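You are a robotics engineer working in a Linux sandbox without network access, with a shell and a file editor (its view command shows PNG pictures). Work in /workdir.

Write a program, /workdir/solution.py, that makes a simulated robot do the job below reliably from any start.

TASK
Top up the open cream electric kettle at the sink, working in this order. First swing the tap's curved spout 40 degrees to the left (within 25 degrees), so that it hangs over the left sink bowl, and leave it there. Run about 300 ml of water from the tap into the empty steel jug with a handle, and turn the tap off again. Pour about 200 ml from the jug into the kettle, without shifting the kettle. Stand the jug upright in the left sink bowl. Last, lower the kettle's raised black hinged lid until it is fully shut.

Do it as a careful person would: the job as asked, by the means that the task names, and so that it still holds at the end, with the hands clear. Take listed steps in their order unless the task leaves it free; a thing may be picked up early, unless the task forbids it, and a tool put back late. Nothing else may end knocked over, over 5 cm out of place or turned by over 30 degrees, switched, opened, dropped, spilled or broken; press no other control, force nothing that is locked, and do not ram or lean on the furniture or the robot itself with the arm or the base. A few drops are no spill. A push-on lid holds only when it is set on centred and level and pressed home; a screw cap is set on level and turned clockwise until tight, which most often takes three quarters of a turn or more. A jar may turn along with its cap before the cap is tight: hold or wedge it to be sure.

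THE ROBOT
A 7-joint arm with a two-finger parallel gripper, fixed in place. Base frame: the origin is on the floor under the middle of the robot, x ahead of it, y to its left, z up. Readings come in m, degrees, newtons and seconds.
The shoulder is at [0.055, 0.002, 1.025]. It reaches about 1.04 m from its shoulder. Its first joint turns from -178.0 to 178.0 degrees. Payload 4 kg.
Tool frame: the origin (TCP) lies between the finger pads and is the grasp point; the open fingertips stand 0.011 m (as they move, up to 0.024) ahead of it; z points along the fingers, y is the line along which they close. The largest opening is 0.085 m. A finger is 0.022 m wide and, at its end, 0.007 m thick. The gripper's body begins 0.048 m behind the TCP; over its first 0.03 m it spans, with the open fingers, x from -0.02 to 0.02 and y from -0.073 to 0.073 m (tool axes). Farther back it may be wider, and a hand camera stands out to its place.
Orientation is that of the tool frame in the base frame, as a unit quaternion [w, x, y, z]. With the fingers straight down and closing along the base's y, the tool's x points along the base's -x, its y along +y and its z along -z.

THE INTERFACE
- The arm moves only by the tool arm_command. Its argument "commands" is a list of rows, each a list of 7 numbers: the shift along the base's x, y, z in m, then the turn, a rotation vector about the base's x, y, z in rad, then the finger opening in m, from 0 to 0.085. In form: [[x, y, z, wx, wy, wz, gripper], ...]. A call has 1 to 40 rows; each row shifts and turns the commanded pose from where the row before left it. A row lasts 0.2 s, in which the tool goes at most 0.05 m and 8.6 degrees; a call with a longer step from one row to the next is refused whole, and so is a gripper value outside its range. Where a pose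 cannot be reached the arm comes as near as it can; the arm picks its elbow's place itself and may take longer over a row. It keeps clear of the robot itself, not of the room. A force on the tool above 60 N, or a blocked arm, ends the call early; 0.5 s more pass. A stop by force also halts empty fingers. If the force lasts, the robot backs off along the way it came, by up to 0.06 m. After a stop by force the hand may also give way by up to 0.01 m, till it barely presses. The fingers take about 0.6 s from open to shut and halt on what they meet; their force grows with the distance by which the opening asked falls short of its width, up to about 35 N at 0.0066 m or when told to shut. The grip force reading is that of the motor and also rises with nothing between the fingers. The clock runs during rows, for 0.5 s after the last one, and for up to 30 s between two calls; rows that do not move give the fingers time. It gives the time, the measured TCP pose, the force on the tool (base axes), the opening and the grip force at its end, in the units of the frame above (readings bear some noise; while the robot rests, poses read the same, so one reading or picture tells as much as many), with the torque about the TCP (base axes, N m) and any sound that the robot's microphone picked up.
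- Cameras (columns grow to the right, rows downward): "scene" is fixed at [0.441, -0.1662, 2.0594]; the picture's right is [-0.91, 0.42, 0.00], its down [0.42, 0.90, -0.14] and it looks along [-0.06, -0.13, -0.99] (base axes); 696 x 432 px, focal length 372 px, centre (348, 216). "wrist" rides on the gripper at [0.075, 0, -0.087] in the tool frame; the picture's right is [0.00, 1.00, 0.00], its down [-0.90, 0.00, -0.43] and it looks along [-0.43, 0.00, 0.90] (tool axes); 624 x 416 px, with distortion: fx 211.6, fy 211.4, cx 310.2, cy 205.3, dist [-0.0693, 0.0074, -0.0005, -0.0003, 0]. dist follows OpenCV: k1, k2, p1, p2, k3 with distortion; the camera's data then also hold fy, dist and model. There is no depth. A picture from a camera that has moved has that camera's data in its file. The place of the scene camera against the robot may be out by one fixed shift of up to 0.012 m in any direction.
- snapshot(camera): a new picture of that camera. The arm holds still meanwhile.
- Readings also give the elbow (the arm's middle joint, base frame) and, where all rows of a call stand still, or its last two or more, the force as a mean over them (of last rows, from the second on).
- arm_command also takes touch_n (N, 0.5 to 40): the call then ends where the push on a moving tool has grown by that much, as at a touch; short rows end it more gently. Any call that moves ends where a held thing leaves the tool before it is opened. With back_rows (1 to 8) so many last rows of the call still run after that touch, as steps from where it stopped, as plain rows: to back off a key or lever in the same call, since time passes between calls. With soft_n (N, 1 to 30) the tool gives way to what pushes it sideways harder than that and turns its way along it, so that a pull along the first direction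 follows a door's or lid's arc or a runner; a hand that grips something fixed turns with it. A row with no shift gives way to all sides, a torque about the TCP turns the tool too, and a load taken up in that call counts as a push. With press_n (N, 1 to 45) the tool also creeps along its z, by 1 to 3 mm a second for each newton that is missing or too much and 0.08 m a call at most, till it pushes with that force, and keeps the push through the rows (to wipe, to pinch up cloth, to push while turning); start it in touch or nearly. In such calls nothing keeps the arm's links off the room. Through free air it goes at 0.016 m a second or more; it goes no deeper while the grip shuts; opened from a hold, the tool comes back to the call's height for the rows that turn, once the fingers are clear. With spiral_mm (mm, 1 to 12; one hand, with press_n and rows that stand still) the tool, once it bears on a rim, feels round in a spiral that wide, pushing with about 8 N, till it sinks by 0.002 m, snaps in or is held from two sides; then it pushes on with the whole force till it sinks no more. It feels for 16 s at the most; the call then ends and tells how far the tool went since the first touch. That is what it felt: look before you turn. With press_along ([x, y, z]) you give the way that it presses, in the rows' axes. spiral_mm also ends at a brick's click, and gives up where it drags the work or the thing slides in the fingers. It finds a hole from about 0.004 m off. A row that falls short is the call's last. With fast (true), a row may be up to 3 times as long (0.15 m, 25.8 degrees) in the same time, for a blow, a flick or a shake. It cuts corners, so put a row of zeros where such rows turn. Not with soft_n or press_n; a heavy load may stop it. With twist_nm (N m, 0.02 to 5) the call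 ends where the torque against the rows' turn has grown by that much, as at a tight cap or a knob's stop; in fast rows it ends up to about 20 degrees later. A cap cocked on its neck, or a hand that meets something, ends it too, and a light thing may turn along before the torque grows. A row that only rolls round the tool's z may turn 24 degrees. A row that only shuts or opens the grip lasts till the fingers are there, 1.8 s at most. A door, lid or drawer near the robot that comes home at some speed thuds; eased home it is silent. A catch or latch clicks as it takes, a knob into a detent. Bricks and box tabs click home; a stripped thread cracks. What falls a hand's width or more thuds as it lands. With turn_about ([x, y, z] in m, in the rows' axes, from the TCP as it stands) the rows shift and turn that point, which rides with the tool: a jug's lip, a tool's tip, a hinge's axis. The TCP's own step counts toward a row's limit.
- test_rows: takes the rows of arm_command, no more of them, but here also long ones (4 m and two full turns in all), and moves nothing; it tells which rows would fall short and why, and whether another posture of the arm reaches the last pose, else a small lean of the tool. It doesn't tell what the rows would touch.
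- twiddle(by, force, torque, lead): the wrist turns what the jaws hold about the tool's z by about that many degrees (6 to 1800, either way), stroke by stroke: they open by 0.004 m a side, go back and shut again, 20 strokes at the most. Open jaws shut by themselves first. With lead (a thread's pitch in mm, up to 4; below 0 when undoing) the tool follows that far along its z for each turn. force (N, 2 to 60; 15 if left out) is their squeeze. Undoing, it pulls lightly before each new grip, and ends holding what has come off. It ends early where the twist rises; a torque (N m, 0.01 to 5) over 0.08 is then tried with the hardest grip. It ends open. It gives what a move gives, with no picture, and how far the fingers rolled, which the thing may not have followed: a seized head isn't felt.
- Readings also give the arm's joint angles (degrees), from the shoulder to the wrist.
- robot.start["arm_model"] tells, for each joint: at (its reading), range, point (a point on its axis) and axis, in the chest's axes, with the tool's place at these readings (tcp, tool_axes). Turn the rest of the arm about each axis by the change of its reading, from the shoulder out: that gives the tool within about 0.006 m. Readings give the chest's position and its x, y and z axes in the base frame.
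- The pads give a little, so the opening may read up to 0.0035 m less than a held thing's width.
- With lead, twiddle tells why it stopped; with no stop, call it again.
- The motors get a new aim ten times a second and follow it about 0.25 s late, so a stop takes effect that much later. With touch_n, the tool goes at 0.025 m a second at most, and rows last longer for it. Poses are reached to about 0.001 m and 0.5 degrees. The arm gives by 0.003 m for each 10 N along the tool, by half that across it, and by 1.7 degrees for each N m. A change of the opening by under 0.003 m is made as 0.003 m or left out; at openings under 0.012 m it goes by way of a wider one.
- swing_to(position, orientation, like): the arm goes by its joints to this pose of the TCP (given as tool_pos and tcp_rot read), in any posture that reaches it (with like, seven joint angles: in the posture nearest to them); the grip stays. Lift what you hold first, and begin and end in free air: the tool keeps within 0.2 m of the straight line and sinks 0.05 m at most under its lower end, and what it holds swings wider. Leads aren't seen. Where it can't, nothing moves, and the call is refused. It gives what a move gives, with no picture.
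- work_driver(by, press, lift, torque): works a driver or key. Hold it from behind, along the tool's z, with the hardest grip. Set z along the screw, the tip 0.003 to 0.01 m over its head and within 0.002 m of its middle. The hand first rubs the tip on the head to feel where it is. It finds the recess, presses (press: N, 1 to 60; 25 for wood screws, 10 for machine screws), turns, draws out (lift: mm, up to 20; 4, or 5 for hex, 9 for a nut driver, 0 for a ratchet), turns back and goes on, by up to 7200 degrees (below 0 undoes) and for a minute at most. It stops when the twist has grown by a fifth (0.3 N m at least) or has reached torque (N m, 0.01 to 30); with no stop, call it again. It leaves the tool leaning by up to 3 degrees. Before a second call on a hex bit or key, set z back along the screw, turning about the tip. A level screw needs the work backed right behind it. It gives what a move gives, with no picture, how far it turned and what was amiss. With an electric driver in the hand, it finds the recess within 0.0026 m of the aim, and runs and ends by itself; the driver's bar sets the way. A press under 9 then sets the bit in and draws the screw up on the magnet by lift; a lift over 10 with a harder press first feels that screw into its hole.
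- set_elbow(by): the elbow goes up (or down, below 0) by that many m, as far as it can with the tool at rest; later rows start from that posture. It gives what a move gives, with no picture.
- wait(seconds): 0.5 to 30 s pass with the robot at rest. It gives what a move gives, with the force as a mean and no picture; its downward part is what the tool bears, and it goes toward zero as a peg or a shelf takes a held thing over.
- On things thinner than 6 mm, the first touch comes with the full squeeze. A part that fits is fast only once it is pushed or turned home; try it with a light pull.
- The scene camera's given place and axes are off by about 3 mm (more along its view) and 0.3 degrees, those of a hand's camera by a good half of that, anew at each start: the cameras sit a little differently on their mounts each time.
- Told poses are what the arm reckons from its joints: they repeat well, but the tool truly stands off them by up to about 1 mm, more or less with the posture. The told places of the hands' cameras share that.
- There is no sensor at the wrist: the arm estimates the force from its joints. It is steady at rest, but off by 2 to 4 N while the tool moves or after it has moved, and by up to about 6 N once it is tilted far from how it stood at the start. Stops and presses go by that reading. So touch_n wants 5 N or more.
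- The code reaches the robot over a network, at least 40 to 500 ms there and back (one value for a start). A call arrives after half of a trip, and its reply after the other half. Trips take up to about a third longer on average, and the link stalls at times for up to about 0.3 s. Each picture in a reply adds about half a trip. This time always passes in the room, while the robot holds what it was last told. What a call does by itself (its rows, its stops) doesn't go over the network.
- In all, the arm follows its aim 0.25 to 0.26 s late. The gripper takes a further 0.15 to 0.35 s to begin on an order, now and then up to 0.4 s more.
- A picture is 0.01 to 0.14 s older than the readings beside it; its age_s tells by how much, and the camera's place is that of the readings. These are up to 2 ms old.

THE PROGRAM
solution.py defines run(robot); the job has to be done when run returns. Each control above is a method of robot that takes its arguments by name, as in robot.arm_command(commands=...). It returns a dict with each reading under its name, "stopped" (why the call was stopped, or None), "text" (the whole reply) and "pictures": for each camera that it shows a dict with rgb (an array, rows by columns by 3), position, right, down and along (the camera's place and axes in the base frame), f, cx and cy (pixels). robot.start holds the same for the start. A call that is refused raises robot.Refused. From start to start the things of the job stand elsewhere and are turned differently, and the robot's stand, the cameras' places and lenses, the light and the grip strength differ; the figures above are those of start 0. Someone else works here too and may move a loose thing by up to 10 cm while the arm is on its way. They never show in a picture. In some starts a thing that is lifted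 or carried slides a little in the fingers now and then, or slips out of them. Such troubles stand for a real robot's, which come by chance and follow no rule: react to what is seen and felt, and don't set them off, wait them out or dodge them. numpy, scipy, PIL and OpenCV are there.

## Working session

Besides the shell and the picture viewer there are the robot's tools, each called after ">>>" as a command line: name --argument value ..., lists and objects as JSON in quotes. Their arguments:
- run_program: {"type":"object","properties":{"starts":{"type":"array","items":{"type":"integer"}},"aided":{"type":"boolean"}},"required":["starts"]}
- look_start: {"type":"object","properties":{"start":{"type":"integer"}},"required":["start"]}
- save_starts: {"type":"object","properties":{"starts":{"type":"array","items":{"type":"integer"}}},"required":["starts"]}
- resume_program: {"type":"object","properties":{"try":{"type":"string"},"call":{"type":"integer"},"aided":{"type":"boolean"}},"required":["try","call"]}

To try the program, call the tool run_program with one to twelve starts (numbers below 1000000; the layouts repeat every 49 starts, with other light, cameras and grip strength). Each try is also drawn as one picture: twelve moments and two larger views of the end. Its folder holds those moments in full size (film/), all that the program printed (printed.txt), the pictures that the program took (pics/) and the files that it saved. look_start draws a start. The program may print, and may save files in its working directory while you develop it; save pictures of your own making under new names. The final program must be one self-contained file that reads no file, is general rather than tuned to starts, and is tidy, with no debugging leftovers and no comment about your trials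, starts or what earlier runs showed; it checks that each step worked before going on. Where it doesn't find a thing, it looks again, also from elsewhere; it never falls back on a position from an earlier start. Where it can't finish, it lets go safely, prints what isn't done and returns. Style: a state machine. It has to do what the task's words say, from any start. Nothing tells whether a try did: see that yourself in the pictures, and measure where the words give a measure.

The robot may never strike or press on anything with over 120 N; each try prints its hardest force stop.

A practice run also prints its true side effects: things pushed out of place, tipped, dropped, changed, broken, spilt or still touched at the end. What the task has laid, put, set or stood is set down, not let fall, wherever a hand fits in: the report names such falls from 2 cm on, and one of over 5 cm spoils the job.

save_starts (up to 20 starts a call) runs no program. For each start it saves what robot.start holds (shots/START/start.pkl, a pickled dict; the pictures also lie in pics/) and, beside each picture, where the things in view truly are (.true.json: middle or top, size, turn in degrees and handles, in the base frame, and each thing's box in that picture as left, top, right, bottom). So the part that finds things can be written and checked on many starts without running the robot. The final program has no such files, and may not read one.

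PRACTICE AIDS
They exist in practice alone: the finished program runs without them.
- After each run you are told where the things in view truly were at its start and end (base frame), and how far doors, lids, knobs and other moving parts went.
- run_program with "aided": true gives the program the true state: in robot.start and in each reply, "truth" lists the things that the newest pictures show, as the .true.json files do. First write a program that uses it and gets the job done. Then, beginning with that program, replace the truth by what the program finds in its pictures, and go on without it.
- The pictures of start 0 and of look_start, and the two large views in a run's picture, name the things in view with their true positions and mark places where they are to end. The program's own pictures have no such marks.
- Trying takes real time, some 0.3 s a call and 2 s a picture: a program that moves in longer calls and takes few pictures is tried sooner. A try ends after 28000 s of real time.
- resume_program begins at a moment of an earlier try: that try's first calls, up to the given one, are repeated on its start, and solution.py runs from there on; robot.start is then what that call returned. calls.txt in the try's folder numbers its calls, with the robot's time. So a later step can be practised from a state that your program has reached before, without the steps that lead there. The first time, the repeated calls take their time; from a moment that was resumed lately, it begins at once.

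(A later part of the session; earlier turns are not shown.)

```bash
cd /workdir && cat src/b_see.py
```

```text
# ---------------------------------------------------------------- pictures

CHANNELS = {"bright": [1 / 3] * 3, "blue": [-1, 0, 1], "black": [-1.05, -0.05, 0.95]}


class View:
    """A picture and its camera, which sits off its told place by misfit, in its own axes."""

    def __init__(self, picture, misfit=np.zeros(3)):
        self.light = np.log(np.float32(picture["rgb"]) + 12)
        self.axes = np.array([picture["right"], picture["down"], picture["along"]])
        self.position = picture["position"] + misfit @ self.axes
        self.focal = np.array([picture["f"], picture.get("fy", picture["f"])])
        self.centre = np.array([picture["cx"], picture["cy"]])
        self.distortion = np.array(picture.get("dist", np.zeros(5)), float)
        self.images = {}

    def blank_out(self, balls):
        """Forget what the balls (x, y, z, radius) hide."""
        pixels = np.stack(np.indices(self.light.shape[:2])[::-1], -1)
        flat = cv2.undistortPoints(((pixels - self.centre) / self.focal).reshape(-1, 1, 2),
                                   np.eye(3), self.distortion)
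        rays = vec(*flat[:, 0].T, 1.0).reshape(self.light.shape) @ self.axes
        rays /= norm(rays)[..., None]
        for toward, radius in zip(balls[:, :3] - self.position, balls[:, 3]):
            if norm(toward) > radius + 0.012:
                self.light[rays @ toward > np.sqrt(toward @ toward - radius ** 2)] = np.nan
        self.images.clear()
        return self

    def project(self, points):
        """The pixels of points; those far out of sight get pixels off the picture."""
        x, y, z = np.moveaxis((points - self.position) @ self.axes.T, -1, 0)
        x, y = x / np.maximum(z, 1e-6), y / np.maximum(z, 1e-6)
        r2 = x * x + y * y
        k1, k2, p1, p2, k3 = self.distortion
        scale = 1 + r2 * (k1 + r2 * (k2 + r2 * k3)) + 2 * (p2 * x + p1 * y)
        bent = np.stack([x * scale + p2 * r2, y * scale + p1 * r2], -1)
        return np.where(r2[..., None] < 4.5, bent * self.focal + self.centre, -100.0)

    def read(self, points, channel, blur=1.0):
        """A channel of the log picture, blurred by so many pixels; nan where it is not seen."""
        if (channel, blur) not in self.images:
            size = 2 * int(2 * blur + 0.5) + 1
            sharp = self.light @ np.float32(CHANNELS[channel])
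            self.images[channel, blur] = cv2.GaussianBlur(sharp, (size, size), blur)
        pixels = np.moveaxis(self.project(points), -1, 0)[::-1]
        return ndimage.map_coordinates(self.images[channel, blur], pixels, order=1, cval=np.nan)

    def pixel_size(self, point):
        return norm(point - self.position) / self.focal[0]


class Line:
    """A line on a thing: points along it, and the directions out across it.

    Its tests rate each point from -1 to 1, for each of the thing's poses.
    """

    def __init__(self, points, across):
        self.points, self.across = points, across

    def probe(self, view, poses, width, sides, channel="bright"):
        """The picture at so many widths beside the line; a width is 1.5 pixels at least."""
        pixel = view.pixel_size(carry(poses, np.nan_to_num(self.points)).mean((0, 1)))
        width = max(width, 1.5 * pixel)
        blur = max(round(0.8 * width / pixel) / 2, 0.5)
        return [view.read(carry(poses, self.points + side * width * self.across), channel, blur)
                for side in sides]

    def edge(self, view, poses, width):
        """Is it brighter outside of the line than inside?"""
        inside, outside = self.probe(view, poses, width, (-1, 1))
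        return saturate(outside - inside, 0.4)

    def lip(self, view, poses, width):
        """Is the line brighter than its inside?"""
        inside, on = self.probe(view, poses, width, (-1, 0))
        return saturate(on - inside, 0.3)

    def ridge(self, view, poses, width):
        """Is the line brighter than both of its sides?"""
        inside, on, outside = self.probe(view, poses, width, (-1, 0, 1))
        return saturate(on - (inside + outside) / 2 - np.abs(inside - outside) / 4, 0.15)

    def shore(self, view, poses, width):
        """Is it bluer inside of the line than outside? Water is bluer than steel."""
        inside, outside = self.probe(view, poses, width, (-1, 1), "blue")
        return saturate(inside - outside, 0.1)


def trace(corners, count):
    """The line through the corners; its outside is to the right."""
    corners = np.array(corners)
    marks = np.concatenate([[0], np.cumsum(norm(np.diff(corners, axis=0)))])
    ends = np.transpose([np.interp(np.linspace(0, marks[-1], 2 * count + 1), marks, column)
                         for column in corners.T])
    across = np.cross(np.diff(ends[::2], axis=0), Z)
    return Line(ends[1::2], across / norm(across)[:, None])


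def saturate(contrast, scale):
    return contrast / (np.abs(contrast) + scale)


def support(*ratings, doubt=0.3):
    """The mean of the ratings that are in sight, discounted where these are few."""
    ratings = np.concatenate(ratings, -1)
    seen = np.isfinite(ratings).sum(-1)
    return np.nansum(ratings, -1) / (seen + doubt * (ratings.shape[-1] - seen))


def peaks(score, guesses, apart, count):
    """The best guesses, each of which differs from the better ones by more than apart."""
    parts = np.array_split(guesses, len(guesses) // 2000 + 1)
    guesses, best = guesses[np.argsort(-np.concatenate([score(part) for part in parts]))], []
    while len(best) < count and len(guesses):
        best.append(guesses[0])
        guesses = guesses[(np.abs(guesses - guesses[0]) > apart).any(-1)]
    return best


def climb(score, guesses, spread, rounds=10):
    """The numbers near one of the guesses that score best, and their score.

    Each round samples around the best tenth of the last one (the cross-entropy method).
    """
    random, tops = np.random.default_rng(0), []
    for guess in guesses:
        covariance = np.diag(np.square(spread))
        for _ in range(rounds):
            steps = random.multivariate_normal(0 * guess, covariance, 60 * len(guess))
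            steps = steps[np.argsort(-score(guess + steps))[:len(steps) // 10]]
            guess, covariance = guess + steps.mean(0), steps.T @ steps / len(steps)
        tops.append(guess)
    scores = [score(top[None])[0] for top in tops]
    return tops[np.argmax(scores)], max(scores)


# ---------------------------------------------------------------- finding things

def bowl_edge(bowl):
    around = heading((np.arange(65) + 0.5) * np.pi / 32)
    corners = bowl + (BOWL_HALF - BOWL_CORNER) * np.sign(around[:, :2])
    return trace(vec(*corners.T, BOWL_EDGE_Z) + BOWL_CORNER * around, 56)


def kettle_rim():
    angles = np.arange(55, 306)
    radii = np.interp(np.abs(angles - 180), [0, 5, 10, 15, 20, 25, 30, 45],
                      [0.0778, 0.0764, 0.072, 0.067, 0.0628, 0.0593, 0.058, KETTLE_R])
    return trace(radii[:, None] * heading(angles * DEG), 60)


BOWL_EDGES = [bowl_edge(LEFT_BOWL), bowl_edge(RIGHT_BOWL)]
JUG_RIM = Line(ring(JUG_R), ring(1.0))
JUG_WIRES = [trace([[0.061, y, -0.008], [0.073, y, -0.010]], 5) for y in (-0.0078, 0.0078)]
KETTLE_MOUTH, KETTLE_RIM = Line(ring(KETTLE_R), ring(1.0)), kettle_rim()
LID_POINTS = np.vstack([ring(0.02, 0.002, 6), ring(0.04, 0.002, 14)]) + LID_MIDDLE * X


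def sink_from_afar(views, shoulder):
    """The sink's pose, roughly, or None. The robot stands somewhere before it."""
    def pose(numbers):
        x, y, yaw = np.transpose(numbers)
        return planar(*shoulder[:2], 0.0, yaw) @ shift(vec(x, y, 0.0))

    def score(width):
        return lambda numbers: support(*(bowl.edge(view, pose(numbers), width)
                                         for view in views for bowl in BOWL_EDGES))
    guesses = combinations(np.arange(0.6, 1.01, 0.03), np.arange(-0.45, 0.2, 0.03),
                           np.arange(-100, 61, 2.5) * DEG).T
    guesses = peaks(score(0.02), guesses, [0.06, 0.15, 10 * DEG], 4)
    numbers, best = climb(score(0.006), guesses, [0.015, 0.015, 1.2 * DEG])
    return pose(numbers) if best > 0.35 else None


def sink_from_near(views, sink):
    """The sink's pose and the misfit of the hand's camera, from views turned differently."""
    def pose(numbers):
        x, y, yaw = np.transpose(numbers[..., :3])
        return sink @ planar(x + LEFT_BOWL[0], y, 0.0, yaw) @ shift(-LEFT_BOWL[0] * X)

    def score(width):
        def rate(numbers):
            misfit = numbers[:, 3:]
            seen = support(*(bowl.edge(view, shift(-misfit @ view.axes) @ pose(numbers), width)
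                             for view in views for bowl in BOWL_EDGES))
            return seen - 0.002 * norm(misfit / [0.0015, 0.0015, 0.003]) ** 2
        return rate
    numbers, _ = climb(score(0.008), [np.zeros(6)], [0.008, 0.008, 0.01, 0.001, 0.001, 0.002], 6)
    numbers, best = climb(score(0.0035), [numbers], [0.002, 0.002, 0.003, 0.001, 0.001, 0.002])
    if best < 0.4:
        raise Setback("the bowls do not show clearly")
    return pose(numbers), numbers[3:]


def jug_rim(view, sink, near=None):
    """The middle of the standing jug's rim, on or by the rack or in the left bowl, or None."""
    flat = combinations(np.arange(-0.52, 0.0, 0.004), np.arange(0.0, 0.95, 0.004)).T
    beside = flat[(flat[:, 0] < -0.05) & (flat[:, 1] > 0.35)]
    in_bowl = flat[bowl_depth(flat, LEFT_BOWL) > JUG_R]
    feet = np.vstack([vec(*beside.T, RACK_Z), vec(*beside.T, DECK_Z), vec(*in_bowl.T, BOWL_Z)])
    spots = carry(sink, feet + JUG_HEIGHT * Z)
    if near is not None:
        spots = spots[norm(spots - near) < 0.13]
    if not len(spots):
        return None

    def rough(places):
        return (support(JUG_RIM.lip(view, shift(places), 0.004))
                + 0.5 * support(JUG_RIM.ridge(view, shift(places), 0.004)))

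    def fine(places):
        return support(JUG_RIM.ridge(view, shift(places), 0.002))
    rim, best = climb(fine, peaks(rough, spots, 0.006, 5), [0.0015, 0.0015, 0.001])
    debug('jug', best)
    return rim if best > 0.35 else None


def handle_yaw(view, rim):
    """Which way the standing jug's handle points, from a view straight down on it."""
    yaws = np.arange(0, 360, 1.5) * DEG
    jugs = shift(rim) @ turn(Z, yaws)
    scores = support(*(wire.ridge(view, jugs, 0.005) for wire in JUG_WIRES), doubt=1.0)
    debug('handle', scores.max(), scores[np.abs(wrap(yaws - yaws[np.argmax(scores)])) > 25 * DEG].max())
    return yaws[np.argmax(scores)]


def water_score(view, jugs, levels, width):
    """How well the water's edge shows at these levels, as far as the mouth lets it be seen."""
    up, around = jugs[:, None, 2, :3], ring(1.0)
    slope = up * [1, 1, 0] / up[..., 2:]
    steepness = np.maximum(norm(slope), 1e-6)[..., None]
    rise = (slope * around).sum(-1, keepdims=True)
    depth = levels[:, None, None] - rise * JUG_FLOOR_R
    up_the_wall = (Z + JUG_FLARE * around) / (1 + JUG_FLARE * rise)
    points = (JUG_FLOOR_R * around - JUG_DEPTH * Z
              + depth * np.where(depth > 0, up_the_wall, slope / steepness ** 2))
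    across = np.where(depth > 0, around, slope / steepness)
    across = across - (across * up).sum(-1, keepdims=True) * up
    eye = carry(inverse(jugs), view.position[None])
    mouth = points + (eye - points) * points[..., 2:] / (points - eye)[..., 2:]
    seen = (norm(mouth) < JUG_R - 0.006) & (points[..., 2] < 0)
    line = Line(np.where(seen[..., None], points, np.nan), across / (norm(across)[..., None] + 1e-9))
    return support(line.shore(view, jugs, width), doubt=0.5)


def water_in(view, jug):
    """The ml in the jug."""
    tilt = tilt_of(jug)
    levels = np.arange(jug_level(tilt, 0.0), JUG_DEPTH, 0.00025)
    scores = water_score(view, np.broadcast_to(jug, (len(levels), 4, 4)), levels, 0.0015)
    debug('water', scores.max())
    return jug_volume(tilt, levels[np.argmax(scores)]) if scores.max() > 0.2 else 0.0


def held_jug(view, tool, grip, volume):
    """The jug's pose in the hand, or None. It may have slid and turned since it was gripped so."""
    def pose(numbers):
        return tool @ shift(numbers[..., :3]) @ spin(numbers[..., 3:5] @ grip[:3, :2].T) @ grip

    def score(width):
        def rate(numbers):
            jugs = pose(numbers)
            change = np.log1p((numbers[:, :5] / ([0.002] * 3 + [2 * DEG] * 2)) ** 2).sum(-1)
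            return (support(JUG_RIM.ridge(view, jugs, width), doubt=0.6) - 0.003 * change
                    + water_score(view, jugs, level + numbers[:, 5], width))
        return rate
    level = jug_level(tilt_of(tool @ grip), volume)
    x, z, pitch = combinations(np.arange(-0.018, 0.019, 0.003), np.arange(-0.009, 0.025, 0.003),
                               np.arange(-30, 31, 3) * DEG)
    guesses = np.column_stack([x, 0 * x, z, np.outer(pitch, grip[1, :2]), 0 * x])
    guesses = [np.zeros(6)] + peaks(score(0.004), guesses, [0.006] * 3 + [8 * DEG] * 3, 2)
    numbers, _ = climb(score(0.004), guesses, [0.002, 0.002, 0.002, 2 * DEG, 2 * DEG, 0.006], 6)
    numbers, _ = climb(score(0.002), [numbers], [0.001, 0.001, 0.001, DEG, DEG, 0.002], 12)
    clear = support(JUG_RIM.ridge(view, pose(numbers)[None], 0.002), doubt=0.6)[0]
    debug('held', clear, numbers[:3] * 1e3, numbers[3:5] / DEG)
    return inverse(tool) @ pose(numbers) if clear > 0.25 else None


def kettle_score(view, kettles):
    """How well the kettle's rim and its raised lid show."""
    around = view.read(carry(kettles.mean(0), ring(0.15)), "black")
    usual = np.median(around[np.isfinite(around)]) if np.isfinite(around).any() else np.nan
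    lid = view.read(carry(kettles @ lid_frame(LID_OPEN), LID_POINTS), "black") - usual
    return support(KETTLE_RIM.ridge(view, kettles, 0.003)) + 0.4 * support(saturate(lid, 0.1))


def open_kettle(view, sink):
    """The pose of the open kettle in the right bowl, or None."""
    def pose(numbers):
        x, y, yaw = np.transpose(numbers)
        return sink @ planar(x, y, KETTLE_Z, yaw)

    def mouth(numbers):
        return (support(KETTLE_MOUTH.lip(view, pose(numbers), 0.004))
                + 0.3 * support(KETTLE_MOUTH.shore(view, pose(numbers), 0.012)))

    def whole(numbers):
        return kettle_score(view, pose(numbers))
    spots = combinations(np.arange(-0.45, 0.0, 0.004), np.arange(-0.4, -0.05, 0.004), [0.0]).T
    turns = combinations([-0.003, 0, 0.003], [-0.003, 0, 0.003], np.arange(0, 360, 8) * DEG).T
    guesses = np.vstack([spot + turns for spot in peaks(mouth, spots, 0.008, 8)])
    guesses = peaks(whole, guesses, [0.012, 0.012, 30 * DEG], 4)
    numbers, best = climb(whole, guesses, [0.002, 0.002, 4 * DEG])
    best += support(KETTLE_RIM.lip(view, pose(numbers[None]), 0.003))[0]
    debug('kettle', best)
    return pose(numbers) if best > 0.85 else None


def agreed(readings, expected):
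    """A volume from the first reading that agrees with the expected one or with an earlier one."""
    earlier = [expected]
    for reading in readings:
        debug('reading', reading, 'expected', expected)
        for other in earlier:
            if abs(reading - other) < 30:
                return (2 * reading + other) / 3
        earlier.append(reading)
    raise Setback("the water's level does not show clearly")


def debug(*values):
    pass
```

```bash
cd /workdir && cat src/c_plan.py
```

```text
# ---------------------------------------------------------------- the arm and the room

IN_THE_OPEN, OPEN_Z = 0.04, 1.05  # the clearance and the height from which the hand may swing


def hand_balls(gap):
    """Balls (x, y, z, radius) that cover the fingers, and the rest of the hand."""
    half = gap / 2
    fingers = [(0, side * y, z, radius) for side in (-1, 1) for y, z, radius in [
        (half + 0.003, 0.012, 0.012), (half + 0.005, -0.008, 0.013),
        (half + 0.015, -0.032, 0.018), (0.4 * half + 0.036, -0.055, 0.019),
        (0.047, -0.080, 0.021)]] + [(0, 0, -0.075, 0.027)]
    rest = [(0, 0, z, 0.042) for z in (-0.115, -0.15, -0.185, -0.22, -0.26)] + [
        (0.083, 0, -0.103, 0.024), (0.05, 0, -0.12, 0.018),
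        (0.058, 0.027, -0.16, 0.03), (0.058, -0.027, -0.16, 0.03)]
    return np.array(fingers), np.array(rest)


def jug_balls(jug):
    """Balls (x, y, z, radius) that cover the jug."""
    return np.column_stack([carry(jug, vec(0.0, 0.0, [0.0, -0.05, -0.095])), [0.062, 0.06, 0.058]])


JUG_HANDLE = np.array([[0.070, 0, -0.012], [0.084, 0, -0.022], [0.090, 0, -0.05], [0.090, 0, -0.08]])
JUG_POINTS = np.vstack([ring(0.055, z, 14) for z in (0, -0.033, -0.066, -0.097)] + [JUG_HANDLE])


class Kinematics:
    """The arm's joints; all methods take any number of postures at once."""

    def __init__(self, start):
        model = start["arm_model"]
        chest = shift(start["chest position"])
        chest[:3, :3] = np.transpose(start["chest axes"])
        self.at = np.radians(model["at"])
        self.low, self.high = np.radians(model["range"]).T
        self.points = carry(chest, np.array(model["point"]))
        axes = np.array(model["axis"]) @ chest[:3, :3].T
        self.axes = axes / norm(axes)[:, None]
        tool = shift(model["tcp"])
        tool[:3, :3] = Rotation.from_matrix(np.transpose(model["tool_axes"])).as_matrix()
        self.tool = chest @ tool
        self.shoulder = self.points[1]
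        self.upper_arm = norm(self.points[3] - self.points[1])
        self.forearm = norm(self.points[5] - self.points[3])
        self.hand = norm(place(self.tool) - self.points[5])

    def forward(self, q):
        """The tool's pose, and a point and the direction of each joint's axis."""
        moves = shift(self.points) @ turn(self.axes, q - self.at) @ shift(-self.points)
        chain = np.stack(list(itertools.accumulate(np.moveaxis(moves, -3, 0), np.matmul)), -3)
        points = (chain[..., :3, :3] @ self.points[..., None])[..., 0] + place(chain)
        axes = (chain[..., :3, :3] @ self.axes[..., None])[..., 0]
        return chain[..., -1, :, :] @ self.tool, points, axes

    def approach(self, q, goal, rounds=3):
        """The posture that the arm's least joint motion leads to, and the error left."""
        for _ in range(rounds):
            tool, points, axes = self.forward(q)
            step, rotvec = difference(tool, goal)
            error = np.concatenate([step, 0.3 * rotvec], -1)
            rates = np.concatenate(
                [np.cross(axes, place(tool)[..., None, :] - points), 0.3 * axes], -1)
            normal = np.swapaxes(rates, -1, -2) @ rates + 1e-4 * np.eye(6)
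            q = q + np.clip((rates @ np.linalg.solve(normal, error[..., None]))[..., 0], -0.4, 0.4)
        return q, norm(error)

    def wrist_reach(self, goal):
        return place(backed(goal, self.hand)) - self.shoulder

    def elbow_up(self, goal, flip):
        """The posture with the elbow on top and the wrist bent one way or the other."""
        reach = self.wrist_reach(goal)
        a, b = self.upper_arm, self.forearm
        span = np.clip(norm(reach), a - b + 1e-3, a + b - 1e-3)
        q = np.zeros(reach.shape[:-1] + (7,))
        q[..., 0] = bearing(reach)
        q[..., 1] = (np.arccos(reach[..., 2] / norm(reach))
                     - np.arccos((a * a + span ** 2 - b * b) / (2 * a * span)))
        q[..., 3] = np.arccos((span ** 2 - a * a - b * b) / (2 * a * b))
        bend = inverse(self.forward(q)[0]) @ goal
        sign = np.where(flip, -1.0, 1.0)
        q[..., 4] = -np.arctan2(-sign * bend[..., 1, 2], -sign * bend[..., 0, 2])
        q[..., 5] = sign * tilt_of(bend)
        q[..., 6] = -np.arctan2(-sign * bend[..., 2, 1], sign * bend[..., 2, 0])
        return self.approach(q, goal, 6)[0]

    def slack(self, q):
        return np.minimum(q - self.low, self.high - q).min(-1)

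    def link_balls(self, q):
        """The tool's pose, and balls that cover the arm up to the wrist."""
        tool, points, _ = self.forward(q)
        shoulder, elbow, wrist = (points[..., [joint], :] for joint in (1, 3, 5))
        centres = np.concatenate([
            shoulder + np.linspace(0.3, 1, 5)[:, None] * (elbow - shoulder),
            elbow + np.linspace(0.2, 1, 5)[:, None] * (wrist - elbow)], -2)
        return tool, centres, np.array([0.06] * 4 + [0.068] + [0.055] * 4 + [0.06])


def rod(a, b, radius):
    a, b = np.array(a, float), np.array(b, float)

    def distance(p):
        share = np.clip((p - a) @ (b - a) / ((b - a) @ (b - a)), 0, 1)
        return norm(p - a - share[:, None] * (b - a)) - radius
    return np.minimum(a, b) - radius, np.maximum(a, b) + radius, distance


def block(low, high, rounding=0.0):
    """A box whose upright edges are rounded; with full rounding, a drum."""
    low, high = np.array(low, float), np.array(high, float)

    def distance(p):
        beyond = np.abs(p - (low + high) / 2) - (high - low) / 2
        flat = beyond[:, :2] + rounding
        side = norm(np.maximum(flat, 0)) + np.minimum(flat.max(-1), 0) - rounding
        both = np.stack([side, beyond[:, 2]], -1)
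        return norm(np.maximum(both, 0)) + np.minimum(both.max(-1), 0)
    return low, high, distance


def drum(top, radius, height):
    return block(top - [radius, radius, height], top + [radius, radius, 0], radius)


def counter():
    low, high, solid = block([-0.555, -0.5, 0], [0.15, 0.93, DECK_Z + 0.012])

    def distance(p):
        inside = np.maximum(bowl_depth(p, LEFT_BOWL), bowl_depth(p, RIGHT_BOWL)) - 0.012
        hollow = np.minimum(np.hypot(inside, np.maximum(p[:, 2] - high[2], 0)),
                            p[:, 2] - BOWL_Z)
        return np.where(inside > 0, hollow, solid(p))
    return low, high, distance


class Room:
    """What is known of the room. The poses are in the base frame."""

    def __init__(self):
        self.sink = None
        self.swing = 0.0
        self.lever = 0.0
        self.jug = None
        self.kettle = None
        self.lid = LID_OPEN

    def spout_line(self):
        arch = place(spout_frame(self.swing, np.linspace(0, np.pi, 9)))
        return np.vstack([arch[0] - 0.11 * Z, arch, [0.0, 0.0, 1.0]])

    def obstacles(self):
        """Name: (frame, shapes in that frame)."""
        line = self.spout_line()
        lever = carry(lever_frame(self.lever), np.array([[0, 0, 0], [0.09, 0, 0]]))
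        things = {
            "mast": (np.eye(4), [rod([-0.05, 0.17, 0.75], [-0.05, 0.17, 1.6], 0.03),
                                 rod([-0.05, 0.17, 1.6], [-0.05, 0.17, 1.7], 0.1),
                                 rod([0.06, 0, 0.75], [0.06, 0, 0.93], 0.05)]),
            "furniture": (self.sink, [
                counter(), block([0.13, -0.6, 0], [0.5, 1.5, 2.5]),
                block([-1.5, -1.2, 0], [0.5, -0.75, 2.5])]),
            "rack": (self.sink, [
                block([-0.40, 0.34, 0.89], [0.06, 0.92, 0.953]),
                block([-0.11, 0.57, 0.9], [0.06, 0.85, 1.04], 0.07),
                block([-0.08, 0.29, 0.9], [0.13, 0.65, 1.19], 0.06),
                block([0.0, 0.2, 1.1], [0.13, 0.55, 1.29])]),
            "tap": (self.sink, [
                rod([0, 0, 0.89], [0, 0, 0.99], 0.025), rod(line[0], line[0] + 0.02 * Z, 0.026),
                block([0.025, -0.195, 0.89], [0.085, -0.092, 1.147], 0.02)]),
            "spout": (self.sink, [rod(a, b, 0.014) for a, b in zip(line, line[1:])]),
            "lever": (self.sink, [rod(*lever, 0.006), rod(lever[0], [0, 0, 0.959], 0.022)])}
        if self.jug is not None:
            things["jug"] = (self.jug, [drum(np.zeros(3), JUG_R + 0.002, JUG_HEIGHT),
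                                        rod(JUG_HANDLE[0], JUG_HANDLE[3], 0.016)])
        if self.kettle is not None:
            things["kettle"] = (self.kettle, [
                drum(0.002 * Z, 0.06, 0.1), drum(-0.05 * Z, 0.07, 0.15),
                rod([-0.04, 0, -0.01], [-0.068, 0, -0.01], 0.013),
                rod([0.07, 0, -0.01], [0.125, 0, -0.03], 0.022),
                rod([0.125, 0, -0.03], [0.12, 0, -0.16], 0.022)])
            things["lid"] = (self.kettle @ lid_frame(self.lid), [
                block([-0.004, -0.06, -0.008], [LID_LENGTH + 0.002, 0.06, 0.012], 0.03),
                rod([0.075, 0, 0.01], [0.075, 0, 0.024], 0.014)])
        return things

    def clearance(self, centres, radii, ignored=()):
        """The least gap between balls (..., m) and the room, counted up to 0.05 m."""
        points = centres.reshape(-1, 3)
        least = np.full(len(points), 0.12)
        for name, (frame, shapes) in self.obstacles().items():
            if name in ignored:
                continue
            local = carry(inverse(frame), points)
            low = np.min([shape[0] for shape in shapes], 0) - 0.12
            high = np.max([shape[1] for shape in shapes], 0) + 0.12
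            near = np.flatnonzero(((local > low) & (local < high)).all(-1))
            local = local[near]
            least[near] = np.min([least[near]] + [shape[2](local) for shape in shapes], 0)
        return np.minimum((least.reshape(centres.shape[:-1]) - radii).min(-1), 0.05)

    def hand_clearance(self, tool, gap, grip=None, touching=()):
        """grip is the held jug's pose in the tool frame; the fingers may meet what is named."""
        fingers, rest = hand_balls(gap)
        gone = () if grip is None else ("jug",)
        least = np.minimum(
            self.clearance(carry(tool, fingers[:, :3]), fingers[:, 3], gone + touching),
            self.clearance(carry(tool, rest[:, :3]), rest[:, 3], gone))
        if grip is not None:
            least = np.minimum(least, self.clearance(carry(tool @ grip, JUG_POINTS), 0.004, gone))
        return least


class Rehearsal:
    """Many ways of doing a step, played through at once; those that fail drop out."""

    def __init__(self, arm, cost, entry=None, start=None):
        """They begin in fresh postures at the entry poses, or else at a start (posture and pose),
        or else as the arm stands."""
        self.kinematics, self.room = arm.kinematics, arm.room
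        self.count = len(cost)
        if entry is None:
            posture, pose = start or (arm.joints, arm.aim)
            self.ways = np.arange(self.count)
            self.q, self.tool = np.broadcast_to(posture, (self.count, 7)), self.own(pose)
        else:
            self.ways = np.tile(np.arange(self.count), 2)
            self.tool = self.own(entry)
            self.q = self.kinematics.elbow_up(self.tool, np.repeat([False, True], self.count))
        self.first = self.q
        self.cost = cost[self.ways]
        if entry is not None:
            self.cost = self.cost + 0.1 * norm(self.q - arm.joints)
            self.keep(self.kinematics.slack(self.q) > 4 * DEG)

    def own(self, poses):
        return np.broadcast_to(poses, (self.count, 4, 4))[self.ways]

    def keep(self, good):
        self.ways, self.q, self.first, self.tool, self.cost = (
            values[good] for values in (self.ways, self.q, self.first, self.tool, self.cost))

    def follow(self, route, gap, grip=None, touching=(), margin=0.008):
        """Play straight moves through the route's poses."""
        for goal in route:
            if not len(self.ways):
                break
            goal = self.own(goal)
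            step, rotvec = difference(self.tool, goal)
            count = int(max(norm(step).max() / 0.03, norm(rotvec).max() / (8 * DEG))) + 1
            postures, errors = [self.q], []
            for pose in blend(self.tool, goal, np.arange(1, count + 1) / count):
                q, error = self.kinematics.approach(postures[-1], pose)
                postures.append(q)
                errors.append(error)
            travel = np.abs(np.diff(postures, axis=0)).max(-1)
            postures = np.array(postures[1:])
            tool, centres, radii = self.kinematics.link_balls(postures)
            held = None if grip is None else self.own(grip)
            clear = np.minimum(
                self.room.clearance(centres, radii, () if grip is None else ("jug",)),
                self.room.hand_clearance(tool, gap, held, touching)).min(0)
            slack = self.kinematics.slack(postures).min(0)
            self.q, self.tool = postures[-1], goal
            self.cost = (self.cost + 0.15 * travel.sum(0) + (np.maximum(0.03 - clear, 0) / 0.02) ** 2
                         + (np.maximum(15 * DEG - slack, 0) / (12 * DEG)) ** 2)
            self.keep((np.max(errors, 0) < 0.002) & (clear > margin) & (slack > 3 * DEG)
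                      & (travel.max(0) < 0.45))
        return self

    def best(self, purpose):
        """The number of the best way, and the posture that it begins in."""
        if not len(self.ways):
            raise Setback("found no clear way to " + purpose)
        winner = np.argmin(self.cost)
        return self.ways[winner], self.first[winner]


class Arm:
    """Moves the robot and keeps its latest readings."""

    def __init__(self, robot, room):
        self.robot, self.room = robot, room
        self.kinematics = Kinematics(robot.start)
        self.reading = robot.start
        self.aim = self.tool
        self.gap = WIDE
        self.grip = None  # the held jug's pose in the tool frame
        self.sounds = ""
        self.random = np.random.default_rng(0)

    @property
    def joints(self):
        return np.radians(self.reading["joint angles"])

    @property
    def tool(self):
        pose = shift(self.reading["tool_pos"])
        pose[:3, :3] = Rotation.from_quat(np.roll(self.reading["tcp_rot"], -1)).as_matrix()
        return pose

    @property
    def width(self):
        return self.reading["finger_gap"]

    @property
    def pinching(self):
        return self.gap == SHUT and 0.003 < self.width < 0.017

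    @property
    def holding_jug(self):
        return self.grip is not None and self.pinching

    def balls(self):
        """Balls (x, y, z, radius) that cover the arm and the hand as they stand."""
        _, centres, radii = self.kinematics.link_balls(self.joints)
        hand = np.vstack(hand_balls(self.width))
        return np.column_stack([np.vstack([centres, carry(self.tool, hand[:, :3])]),
                                np.concatenate([radii, hand[:, 3]])])

    def run_rows(self, poses, **options):
        """One row to each pose. Tells whether the rows were stopped early."""
        for first in range(0, len(poses), 40):
            part = np.array([self.aim, *poses[first:first + 40]])
            rows = np.column_stack([*difference(part[:-1], part[1:]),
                                    np.full(len(part) - 1, self.gap)])
            self.reading = self.robot.arm_command(commands=rows.tolist(), **options)
            self.aim = part[-1]
            self.sounds += str(self.reading.get("heard", ""))
            if self.reading["stopped"] or norm(place(self.tool) - place(self.aim)) > 0.012:
                self.aim = self.tool
                return True
        return False

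    def rows_through(self, route, speed, spin_rate):
        """Rows along straight lines through the route, easing in and out."""
        corners = np.array([self.aim, *route])
        step, rotvec = difference(corners[:-1], corners[1:])
        lengths = np.maximum(norm(step) / speed, norm(rotvec) / spin_rate) / 0.2 + 1e-6
        marks = np.concatenate([[0], np.cumsum(lengths)])
        count = int(marks[-1]) + 3
        pace = np.minimum(np.minimum(np.arange(count), np.arange(count)[::-1]) + 1, 3)
        poses = []
        for mark in np.cumsum(pace) / pace.sum() * marks[-1]:
            leg = min(np.searchsorted(marks, mark) - 1, len(lengths) - 1)
            share = (mark - marks[leg]) / lengths[leg]
            poses.append(blend(corners[leg], corners[leg + 1], [share])[0])
        return poses

    def move(self, *route, speed=0.2, spin_rate=35 * DEG):
        if route and self.run_rows(self.rows_through(route, speed, spin_rate)):
            raise Setback(f"a move fell short ({self.reading['stopped']})")

    def feel(self, *route, force, speed=0.025):
        """Move slowly until something is touched. Tells whether it was."""
        return self.run_rows(self.rows_through(route, speed, 20 * DEG), touch_n=force)

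    def set_gap(self, gap):
        if gap != self.gap:
            self.gap = gap
            self.run_rows([self.aim] * 3)

    def pause(self, seconds):
        self.reading = self.robot.wait(seconds=seconds)

    def posture_clearance(self, postures):
        tool, centres, radii = self.kinematics.link_balls(postures)
        clear = np.minimum(self.room.clearance(centres, radii),
                           self.room.hand_clearance(tool, self.gap))
        folded = norm(place(tool) - self.kinematics.shoulder) < 0.25
        return np.where(folded, -1.0, clear)

    def joint_line_is_clear(self, a, b):
        """Only next to its ends may a line be as tight as they are."""
        steps = np.arange(int(np.abs(b - a).max() / (2 * DEG)) + 2)
        clear = self.posture_clearance(np.linspace(a, b, len(steps)))
        need = np.minimum(clear[0] + 0.0015 * steps, clear[-1] + 0.0015 * steps[::-1]) - 0.003
        return bool((clear >= np.minimum(need, 0.03)).all())

    def joint_route(self, goal, count=4000):
        """Corners of a clear path in joint space, by way of a free posture if need be."""
        start = self.joints
        if self.joint_line_is_clear(start, goal):
            return [goal]
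        shares, spread, rise = self.random.uniform(0, 1, (3, count, 1))
        shares = shares + spread * self.random.normal(0, 0.4, (count, 7))
        lift = np.array([0, -0.6, 0, -0.6, 0, 0, 0])
        stops = (start + shares * (goal - start)
                 + spread * (rise * lift + self.random.normal(0, 0.25, (count, 7))))
        free = (self.kinematics.slack(stops) > 5 * DEG) & (self.posture_clearance(stops) > IN_THE_OPEN)
        stops = stops[free][np.argsort((norm(stops - start) + norm(stops - goal))[free])]
        for stop in stops[::5]:
            if self.joint_line_is_clear(start, stop) and self.joint_line_is_clear(stop, goal):
                return [stop, goal]
        raise Setback("found no clear way across")

    def swing_pieces(self, a, b):
        """Cut a line in joint space into pieces along which the tool goes nearly straight."""
        track = place(self.kinematics.forward(np.linspace(a, b, 11))[0])
        bulge = norm(track - np.linspace(track[0], track[-1], 11)).max()
        sag = min(track[0, 2], track[-1, 2]) - track[:, 2].min()
        if bulge < 0.1 and sag < 0.025:
            return [b]
        return self.swing_pieces(a, (a + b) / 2) + self.swing_pieces((a + b) / 2, b)

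    def swing(self, posture, pose):
        corners = [self.joints] + self.joint_route(posture)
        stops = [q for a, b in zip(corners, corners[1:]) for q in self.swing_pieces(a, b)]
        goals = [self.kinematics.forward(q)[0] for q in stops[:-1]] + [pose]
        for q, goal in zip(stops, goals):
            quaternion = np.roll(Rotation.from_matrix(goal[:3, :3]).as_quat(), 1)
            self.reading = self.robot.swing_to(position=place(goal).tolist(),
                                               orientation=quaternion.tolist(),
                                               like=np.degrees(q).tolist())
            self.aim = goal
            if self.reading["stopped"] or norm(place(self.tool) - place(goal)) > 0.01:
                self.aim = self.tool
                raise Setback(f"a swing fell short ({self.reading['stopped']})")

    def way_out(self, posture, pose, count=300):
        """A route of the empty hand from a pose into the open, and the posture that it ends in."""
        if self.posture_clearance(posture) > IN_THE_OPEN and place(pose)[2] > OPEN_Z:
            return [pose], posture
        first, second = self.random.normal(0, 0.06, (2, count, 3))
        second = first + second
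        second[:, 2] = np.maximum(OPEN_Z - place(pose)[2], 0) + np.abs(second[:, 2])
        route = [shift(first) @ pose, shift(second) @ pose]
        trial = Rehearsal(self, 3 * (norm(first) + norm(second - first)), start=(posture, pose))
        margin = min(self.posture_clearance(posture) - 0.002, 0.01)
        trial.follow(route, self.gap, margin=margin)
        trial.keep(self.posture_clearance(trial.q) > IN_THE_OPEN)
        trial.first = trial.q
        way, outside = trial.follow([route[0], pose], self.gap, margin=margin).best("the open")
        return [pose] + [corner[way] for corner in route], outside

    def climb_out(self):
        self.move(*self.way_out(self.joints, self.aim)[0][1:])

    def transfer(self, posture, pose):
        """Take the empty hand to a pose in the given posture."""
        if not self.joint_line_is_clear(self.joints, posture):
            self.climb_out()
        route = [pose]
        if not self.joint_line_is_clear(self.joints, posture):
            route, posture = self.way_out(posture, pose)
        self.swing(posture, route.pop())
        Rehearsal(self, np.zeros(1)).follow(route[::-1], self.gap, margin=0.004).best("go in")
        self.move(*route[::-1])
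```

```bash
cd /workdir && cat src/d_ways.py
```

```text
# ---------------------------------------------------------------- ways of doing the steps

CARRY_Z = 1.08  # the jug's rim, when its foot clears the rack, the deck and the lid
GATE = np.array([-0.30, 0.18])  # where the jug passes in and out of the left bowl
JUG_SPOTS = [(-0.25, 0.21), (-0.24, 0.17), (-0.22, 0.21), (-0.22, 0.25), (-0.19, 0.21),
             (-0.20, 0.18), (-0.175, 0.17)]  # for the jug at the end, the best first
PINCH_R, PINCH_DEPTH = 0.053, 0.015
OVER_RIM = 0.07


def outward(arm, point):
    return bearing(point - arm.kinematics.shoulder)


def plan_view(arm, target, azimuth, distance, slant, high):
    """A pose from which the hand's camera sees a target, so high above its picture's middle."""
    aside, flatter, farther = combinations(np.arange(-60, 61, 15) * DEG,
                                           np.array([0, -8, 8, 16]) * DEG, [0, -0.2, 0.3])
    azimuth, angle = azimuth + aside, slant + flatter
    back = np.cos(angle)[:, None] * Z - np.sin(angle)[:, None] * heading(azimuth)
    eye = target + distance * (1 + farther[:, None]) * back
    poses = leaning(eye, azimuth, angle + CAMERA_PITCH - high) @ shift(-CAMERA_PLACE)
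    trial = Rehearsal(arm, 1.5 * np.abs(aside) + 8 * np.abs(flatter) + 6 * np.abs(farther), poses)
    way, posture = trial.follow([poses], arm.gap, margin=0.012).best("a place to look from")
    return posture, poses[way]


def plan_swing(arm):
    """The posture to begin in, and the hand's poses along the spout's swing."""
    room = arm.room
    arc, pitch = combinations(np.array([15, 30, 45, 60]) * DEG, np.array([-15, 0, 15]) * DEG)
    before = room.swing
    swings = np.linspace(before, SPOUT_SWING, 9)
    grips = [backed(room.sink @ spout_frame(swing, arc) @ turn(Y, pitch), 0.003) for swing in swings]
    trial = Rehearsal(arm, np.abs(pitch) + np.abs(arc - 30 * DEG), backed(grips[0], 0.08))
    for room.swing, grip in zip([*swings, swings[-1]], [*grips, backed(grips[-1], 0.08)]):
        trial.follow([grip], 0.06, touching=("spout",))
    room.swing = before
    way, posture = trial.best("swing the spout")
    return posture, [grip[way] for grip in grips]


def lever_grip(room, pitch, opening):
    return backed(room.sink @ lever_frame(opening) @ shift(0.075 * X) @ turn(Y, -pitch), 0.008)


def plan_lever(arm):
    """The posture to begin in, and the hand's pitch against the lever's axis."""
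    pitch = np.array([15, 25, 35, 45, 55]) * DEG
    first, opened, shut = (lever_grip(arm.room, pitch, opening)
                           for opening in (arm.room.lever, LEVER_OPEN, 0.0))
    trial = Rehearsal(arm, 2 * np.abs(pitch - 30 * DEG), backed(first, 0.09))
    trial.follow([first], 0.03, touching=("lever",), margin=0.002)
    trial.follow([opened, shut], 0.01, touching=("lever",), margin=0.002)
    way, posture = trial.best("the tap's lever")
    return posture, pitch[way]


def lever_stroke(seconds):
    """The lever's openings, row by row, that run as much water as so many seconds fully open."""
    ramp = list(LEVER_OPEN * np.array([0.25, 0.5, 0.75]))
    ramp_rows = 2 * sum(opening - LEVER_SLACK for opening in ramp) / (LEVER_OPEN - LEVER_SLACK)
    hold = int(np.clip(round(seconds / 0.2 - ramp_rows), 1, 31))
    return ramp + [LEVER_OPEN] * hold + ramp[::-1] + [0.0, -3 * DEG, -3 * DEG], 0.2 * (ramp_rows + hold)


def pinch(jug, azimuth, side, lean):
    """The hand with a finger on each face of the jug's wall, to its left or right."""
    spot = np.asarray(side)[..., None] * PINCH_R * heading(azimuth + np.pi / 2) - PINCH_DEPTH * Z
    return leaning(place(jug) + spot, azimuth, lean)


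def pinch_choices(arm):
    """Azimuth, side, lean and cost of the pinches that keep off the jug's handle."""
    jug = arm.room.jug
    aside, side, lean = combinations(np.arange(-60, 61, 12) * DEG, [-1, 1],
                                     np.array([20, 30, 40, 48]) * DEG)
    azimuth = outward(arm, place(jug)) + aside
    free = np.abs(wrap(azimuth + side * np.pi / 2 - yaw_of(jug))) > 55 * DEG
    cost = 0.3 * np.abs(aside) + 2 * np.abs(lean - 28 * DEG)
    return azimuth[free], side[free], lean[free], cost[free]


def rehearse_pinch(arm, cost, pinches):
    trial = Rehearsal(arm, cost, raised(pinches, OVER_RIM))
    return trial.follow([pinches], ASTRIDE, touching=("jug",))


def upright(room, spot, z, yaw):
    """The jug's pose over a spot in the sink's frame; its yaw is in the base frame."""
    spot = np.asarray(spot)
    return shift(place(room.sink @ shift(vec(spot[..., 0], spot[..., 1], z)))) @ turn(Z, yaw)


def way_down(room, jug, spot, yaw):
    """The jug's poses from where it hangs to just over a spot on the left bowl's floor."""
    low = BOWL_Z + JUG_HEIGHT
    landing = [upright(room, spot, low + 0.04, yaw), upright(room, spot, low + 0.015, yaw)]
    if np.min(place(jug)[..., 2]) < DECK_Z:
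        return landing
    return way_up(room, yaw)[::-1] + landing


def lift_height(jug):
    return 0.075 if place(jug)[2] > DECK_Z else 0.04


def plan_fetch(arm, spot):
    """The posture to begin in, and a pinch with which the jug can be stood on the spot."""
    room = arm.room
    azimuth, side, lean, cost = (np.repeat(values, 5) for values in pinch_choices(arm))
    aside = np.resize(np.array([-30, -15, 0, 15, 30]) * DEG, len(cost))
    yaw = yaw_of(room.jug) + yaw_of(room.sink) + aside - azimuth
    pinches = pinch(room.jug, azimuth, side, lean)
    grip = inverse(pinches) @ room.jug
    lifted = raised(room.jug, lift_height(room.jug))
    trial = rehearse_pinch(arm, cost + 0.3 * np.abs(aside), pinches)
    trial.follow([raised(pinches, lift_height(room.jug))], SHUT, touching=("jug",))
    trial.follow([jug @ inverse(grip) for jug in way_down(room, lifted, spot, yaw)], SHUT, grip)
    way, posture = trial.best("fetch the jug")
    return posture, pinches[way]


def plan_set_down(arm, spots):
    """The hand's route for standing the held jug on one of the spots, best on the first."""
    room, grip = arm.room, arm.grip
    choice, aside = combinations(range(len(spots)), np.arange(-100, 101, 5) * DEG)
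    yaw = yaw_of(room.sink) + aside - bearing(inverse(grip)[:3, 0])
    jugs = way_down(room, arm.aim @ grip, np.array(spots)[choice.astype(int)], yaw)
    route = [jug @ inverse(grip) for jug in jugs]
    trial = Rehearsal(arm, 0.3 * choice + 0.3 * np.abs(aside)).follow(route, SHUT, grip, margin=0.004)
    trial.follow([raised(route[-1], -0.015), raised(route[-1], 0.05)], ASTRIDE, touching=("jug",),
                 margin=0.002)
    way, _ = trial.best("set the jug down")
    return [pose[way] for pose in route]


class Pours:
    """Random ways to pour into the kettle, each with one of the grips given.

    A way's numbers are the lip's angle from the fingers, the azimuth of the pour, the lip's
    least height over the kettle, how steeply it comes down to that, its shift away from the
    lid, and how much higher the jug comes in.
    """

    FIRST_TILT, LAST_TILT = 40 * DEG, 78 * DEG
    LOW = np.array([70 * DEG, -2 * np.pi, 0.01, 0.04, 0.0, 0.0])
    HIGH = np.array([290 * DEG, 2 * np.pi, 0.11, 0.11, 0.012, 0.06])
    SCATTER = np.array([15 * DEG, 15 * DEG, 0.02, 0.02, 0.004, 0.02])

    def __init__(self, arm, grips, cost, like=None, count=12000, kept=200):
        self.room = room = arm.room
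        self.choice = arm.random.integers(len(grips), size=count)
        self.grip = grips[self.choice]
        self.numbers = arm.random.uniform(self.LOW, self.HIGH, (count, 6))
        if like is not None:
            scatter = arm.random.uniform(0, 1, (count // 4, 1)) * self.SCATTER
            self.numbers[::4] = np.clip(arm.random.normal(like, scatter), self.LOW, self.HIGH)
        self.cost = cost[self.choice] + self.numbers[:, 2:5] @ [60, 35, 60]
        self.keep(np.abs(wrap(self.around)) > 50 * DEG)
        self.keep(np.abs(wrap(self.numbers[:, 1] - yaw_of(room.kettle))) < 115 * DEG)
        for hand in (self.hand(self.FIRST_TILT), self.hand(self.LAST_TILT), self.hover()):
            span = norm(arm.kinematics.wrist_reach(hand))
            self.cost = self.cost + np.where(span < 0.725, (np.maximum(span - 0.67, 0) / 0.06) ** 2, np.inf)
        self.keep(np.isfinite(self.cost))
        for tilt in (self.LAST_TILT, self.FIRST_TILT, 60 * DEG):
            clear = room.hand_clearance(self.hand(tilt), SHUT, self.grip)
            self.cost = self.cost + (np.maximum(0.02 - clear, 0) / 0.015) ** 2
            self.keep(clear > 0.008)
        self.keep(np.argsort(self.cost + arm.random.exponential(4, len(self.cost)))[:kept])

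    def keep(self, which):
        for name in ("choice", "grip", "numbers", "cost"):
            setattr(self, name, getattr(self, name)[which])

    @property
    def around(self):
        """The lip's angle from the jug's handle."""
        return bearing(place(inverse(self.grip))) + self.numbers[..., 0]

    def hand(self, tilt, higher=0.0):
        """The lip comes down as the jug's belly rises off the kettle's rim."""
        _, azimuth, height, steepness, off_lid, _ = self.numbers.T
        over = shift(vec(-off_lid, 0.0, height + higher + steepness / np.tan(tilt)))
        lip = place(self.room.kettle @ over) - 0.014 * heading(azimuth)
        jug = shift(lip) @ turn(Z, azimuth) @ turn(Y, tilt) @ shift(-JUG_R * X) @ turn(Z, -self.around)
        return jug @ inverse(self.grip)

    def hover(self):
        return self.hand(32 * DEG, self.numbers[..., 5])

    def way_there(self, jug):
        """The hand's route from a jug that hangs over the left bowl to the hover."""
        yaw = yaw_of(jug)
        halfway = yaw + wrap(self.numbers[..., 1] - self.around - yaw) / 2
        return [upright(self.room, [-0.34, -0.05], CARRY_Z, halfway) @ inverse(self.grip), self.hover()]

    def rehearse(self, trial, jug):
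        tilts = [self.hand(tilt) for tilt in np.linspace(self.FIRST_TILT, self.LAST_TILT, 4)]
        return trial.follow(self.way_there(jug) + tilts, SHUT, self.grip, margin=0.006)


def way_up(room, yaw):
    """The jug's poses from the left bowl's floor to over its rim."""
    return [upright(room, GATE + [0.03, 0], 0.87, yaw), upright(room, GATE, CARRY_Z, yaw)]


def plan_take(arm):
    """The posture to begin in, a pinch with which the jug can be poured from and brought back,
    and the numbers of that pour."""
    room, jug = arm.room, arm.room.jug
    azimuth, side, lean, cost = pinch_choices(arm)
    pinches = pinch(jug, azimuth, side, lean)
    grips = inverse(pinches) @ jug
    jugs = [raised(jug, 0.04), upright(room, JUG_SPOTS[-2], place(jug)[2] + 0.015, yaw_of(jug)),
            *way_up(room, yaw_of(jug))]
    lift = rehearse_pinch(arm, cost, pinches)
    lift.follow([pose @ inverse(grips) for pose in jugs], SHUT, grips, margin=0.006).best("the jug")
    like, best = None, None
    for _ in range(4):
        pours = Pours(arm, grips[lift.ways], lift.cost, like)
        start = lift.q[pours.choice], lift.tool[pours.choice]
        trial = pours.rehearse(Rehearsal(arm, pours.cost, start=start), jug)
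        if len(trial.ways) and (best is None or trial.cost.min() < best[0]):
            way, _ = trial.best("pour into the kettle")
            like, best = pours.numbers[way], (trial.cost.min(), pours.choice[way])
    if best is None:
        raise Setback("found no clear way to pour into the kettle")
    return lift.first[best[1]], pinches[lift.ways[best[1]]], like


def plan_pour(arm, like):
    """The best way to pour with the jug as it is held."""
    pours = Pours(arm, arm.grip[None], np.zeros(1), like)
    trial = pours.rehearse(Rehearsal(arm, pours.cost), arm.aim @ arm.grip)
    way, _ = trial.best("pour into the kettle")
    pours.keep(way)
    return pours


def plan_lookout(arm, pour, count=2000, kept=80):
    """A pose on the way to the pour from which the hand's camera sees the kettle past the jug."""
    room, jug = arm.room, arm.aim @ arm.grip
    halfway = pour.way_there(jug)[0] @ arm.grip
    change = arm.random.uniform(-1, 1, (count, 3)) * [0.2, 0.2, 60 * DEG]
    change[0] = 0
    poses = shift(vec(*change[:, :2].T, 0.0)) @ halfway @ turn(Z, change[:, 2]) @ inverse(arm.grip)
    rays = carry(inverse(poses) @ room.kettle, ring(0.08, 0.0, 12)) - CAMERA_PLACE
    balls = np.vstack([hand_balls(0.008)[0], jug_balls(arm.grip)])
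    toward = balls[:, :3] - CAMERA_PLACE
    hidden = rays @ toward.T > norm(rays)[..., None] * np.sqrt(norm(toward) ** 2 - balls[:, 3] ** 2)
    up, aside, ahead = np.moveaxis(carry(turn(Y, CAMERA_PITCH), rays), -1, 0)
    hidden = hidden.any(-1) | (np.abs(up) > 0.85 * ahead) | (np.abs(aside) > 1.2 * ahead)
    offset = norm((place(poses @ shift(CAMERA_PLACE)) - place(room.kettle))[:, :2])
    cost = 15 * hidden.mean(-1) + 10 * offset + norm(change * [5, 5, 1])
    tried = np.append(np.argsort(cost + arm.random.exponential(1, count))[:kept], 0)
    trial = Rehearsal(arm, cost[tried]).follow([poses[tried]], SHUT, arm.grip, margin=0.006)
    way, _ = pour.rehearse(trial, jug).best("the kettle")
    debug('lookout hidden', hidden.mean(-1)[tried[way]], offset[tried[way]])
    return poses[tried[way]]


def plan_lid(arm, count=600):
    """The posture to begin in, and the route on which the shut fingertips stroke the lid down."""
    room, draw = arm.room, arm.random.uniform
    aside, lean = draw(-100, 100, count) * DEG, draw(0, 50, count) * DEG
    early, roll = draw(10, 45, count) * DEG, draw(-90, 90, count) * DEG
    around = draw(50, 90, count) * DEG * arm.random.choice([-1, 1], count)
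    spot = shift(0.036 * heading(around) + [LID_MIDDLE + 0.003, 0, 0.02])
    azimuth = outward(arm, place(room.kettle)) + aside

    def fingertips_at(opening):
        tips = place(room.kettle @ lid_frame(opening) @ spot)
        return backed(leaning(tips, azimuth, lean), 0.012) @ turn(Z, roll)
    shares = np.linspace(1, 0, 11)
    route = [fingertips_at(share * (room.lid + early) + (1 - share) * 8 * DEG) for share in shares]
    entry = raised(route[0], 0.07)
    trial = Rehearsal(arm, 0.3 * np.abs(aside) + 2 * lean + early, entry).follow(route[:1], SHUT)
    before = room.lid
    for share, pose in zip(shares[1:], route[1:]):
        room.lid = share * before
        trial.follow([pose], SHUT, touching=("lid",), margin=0.004)
    room.lid = before
    way, posture = trial.best("the kettle's lid")
    return posture, [entry[way]] + [pose[way] for pose in route]
```

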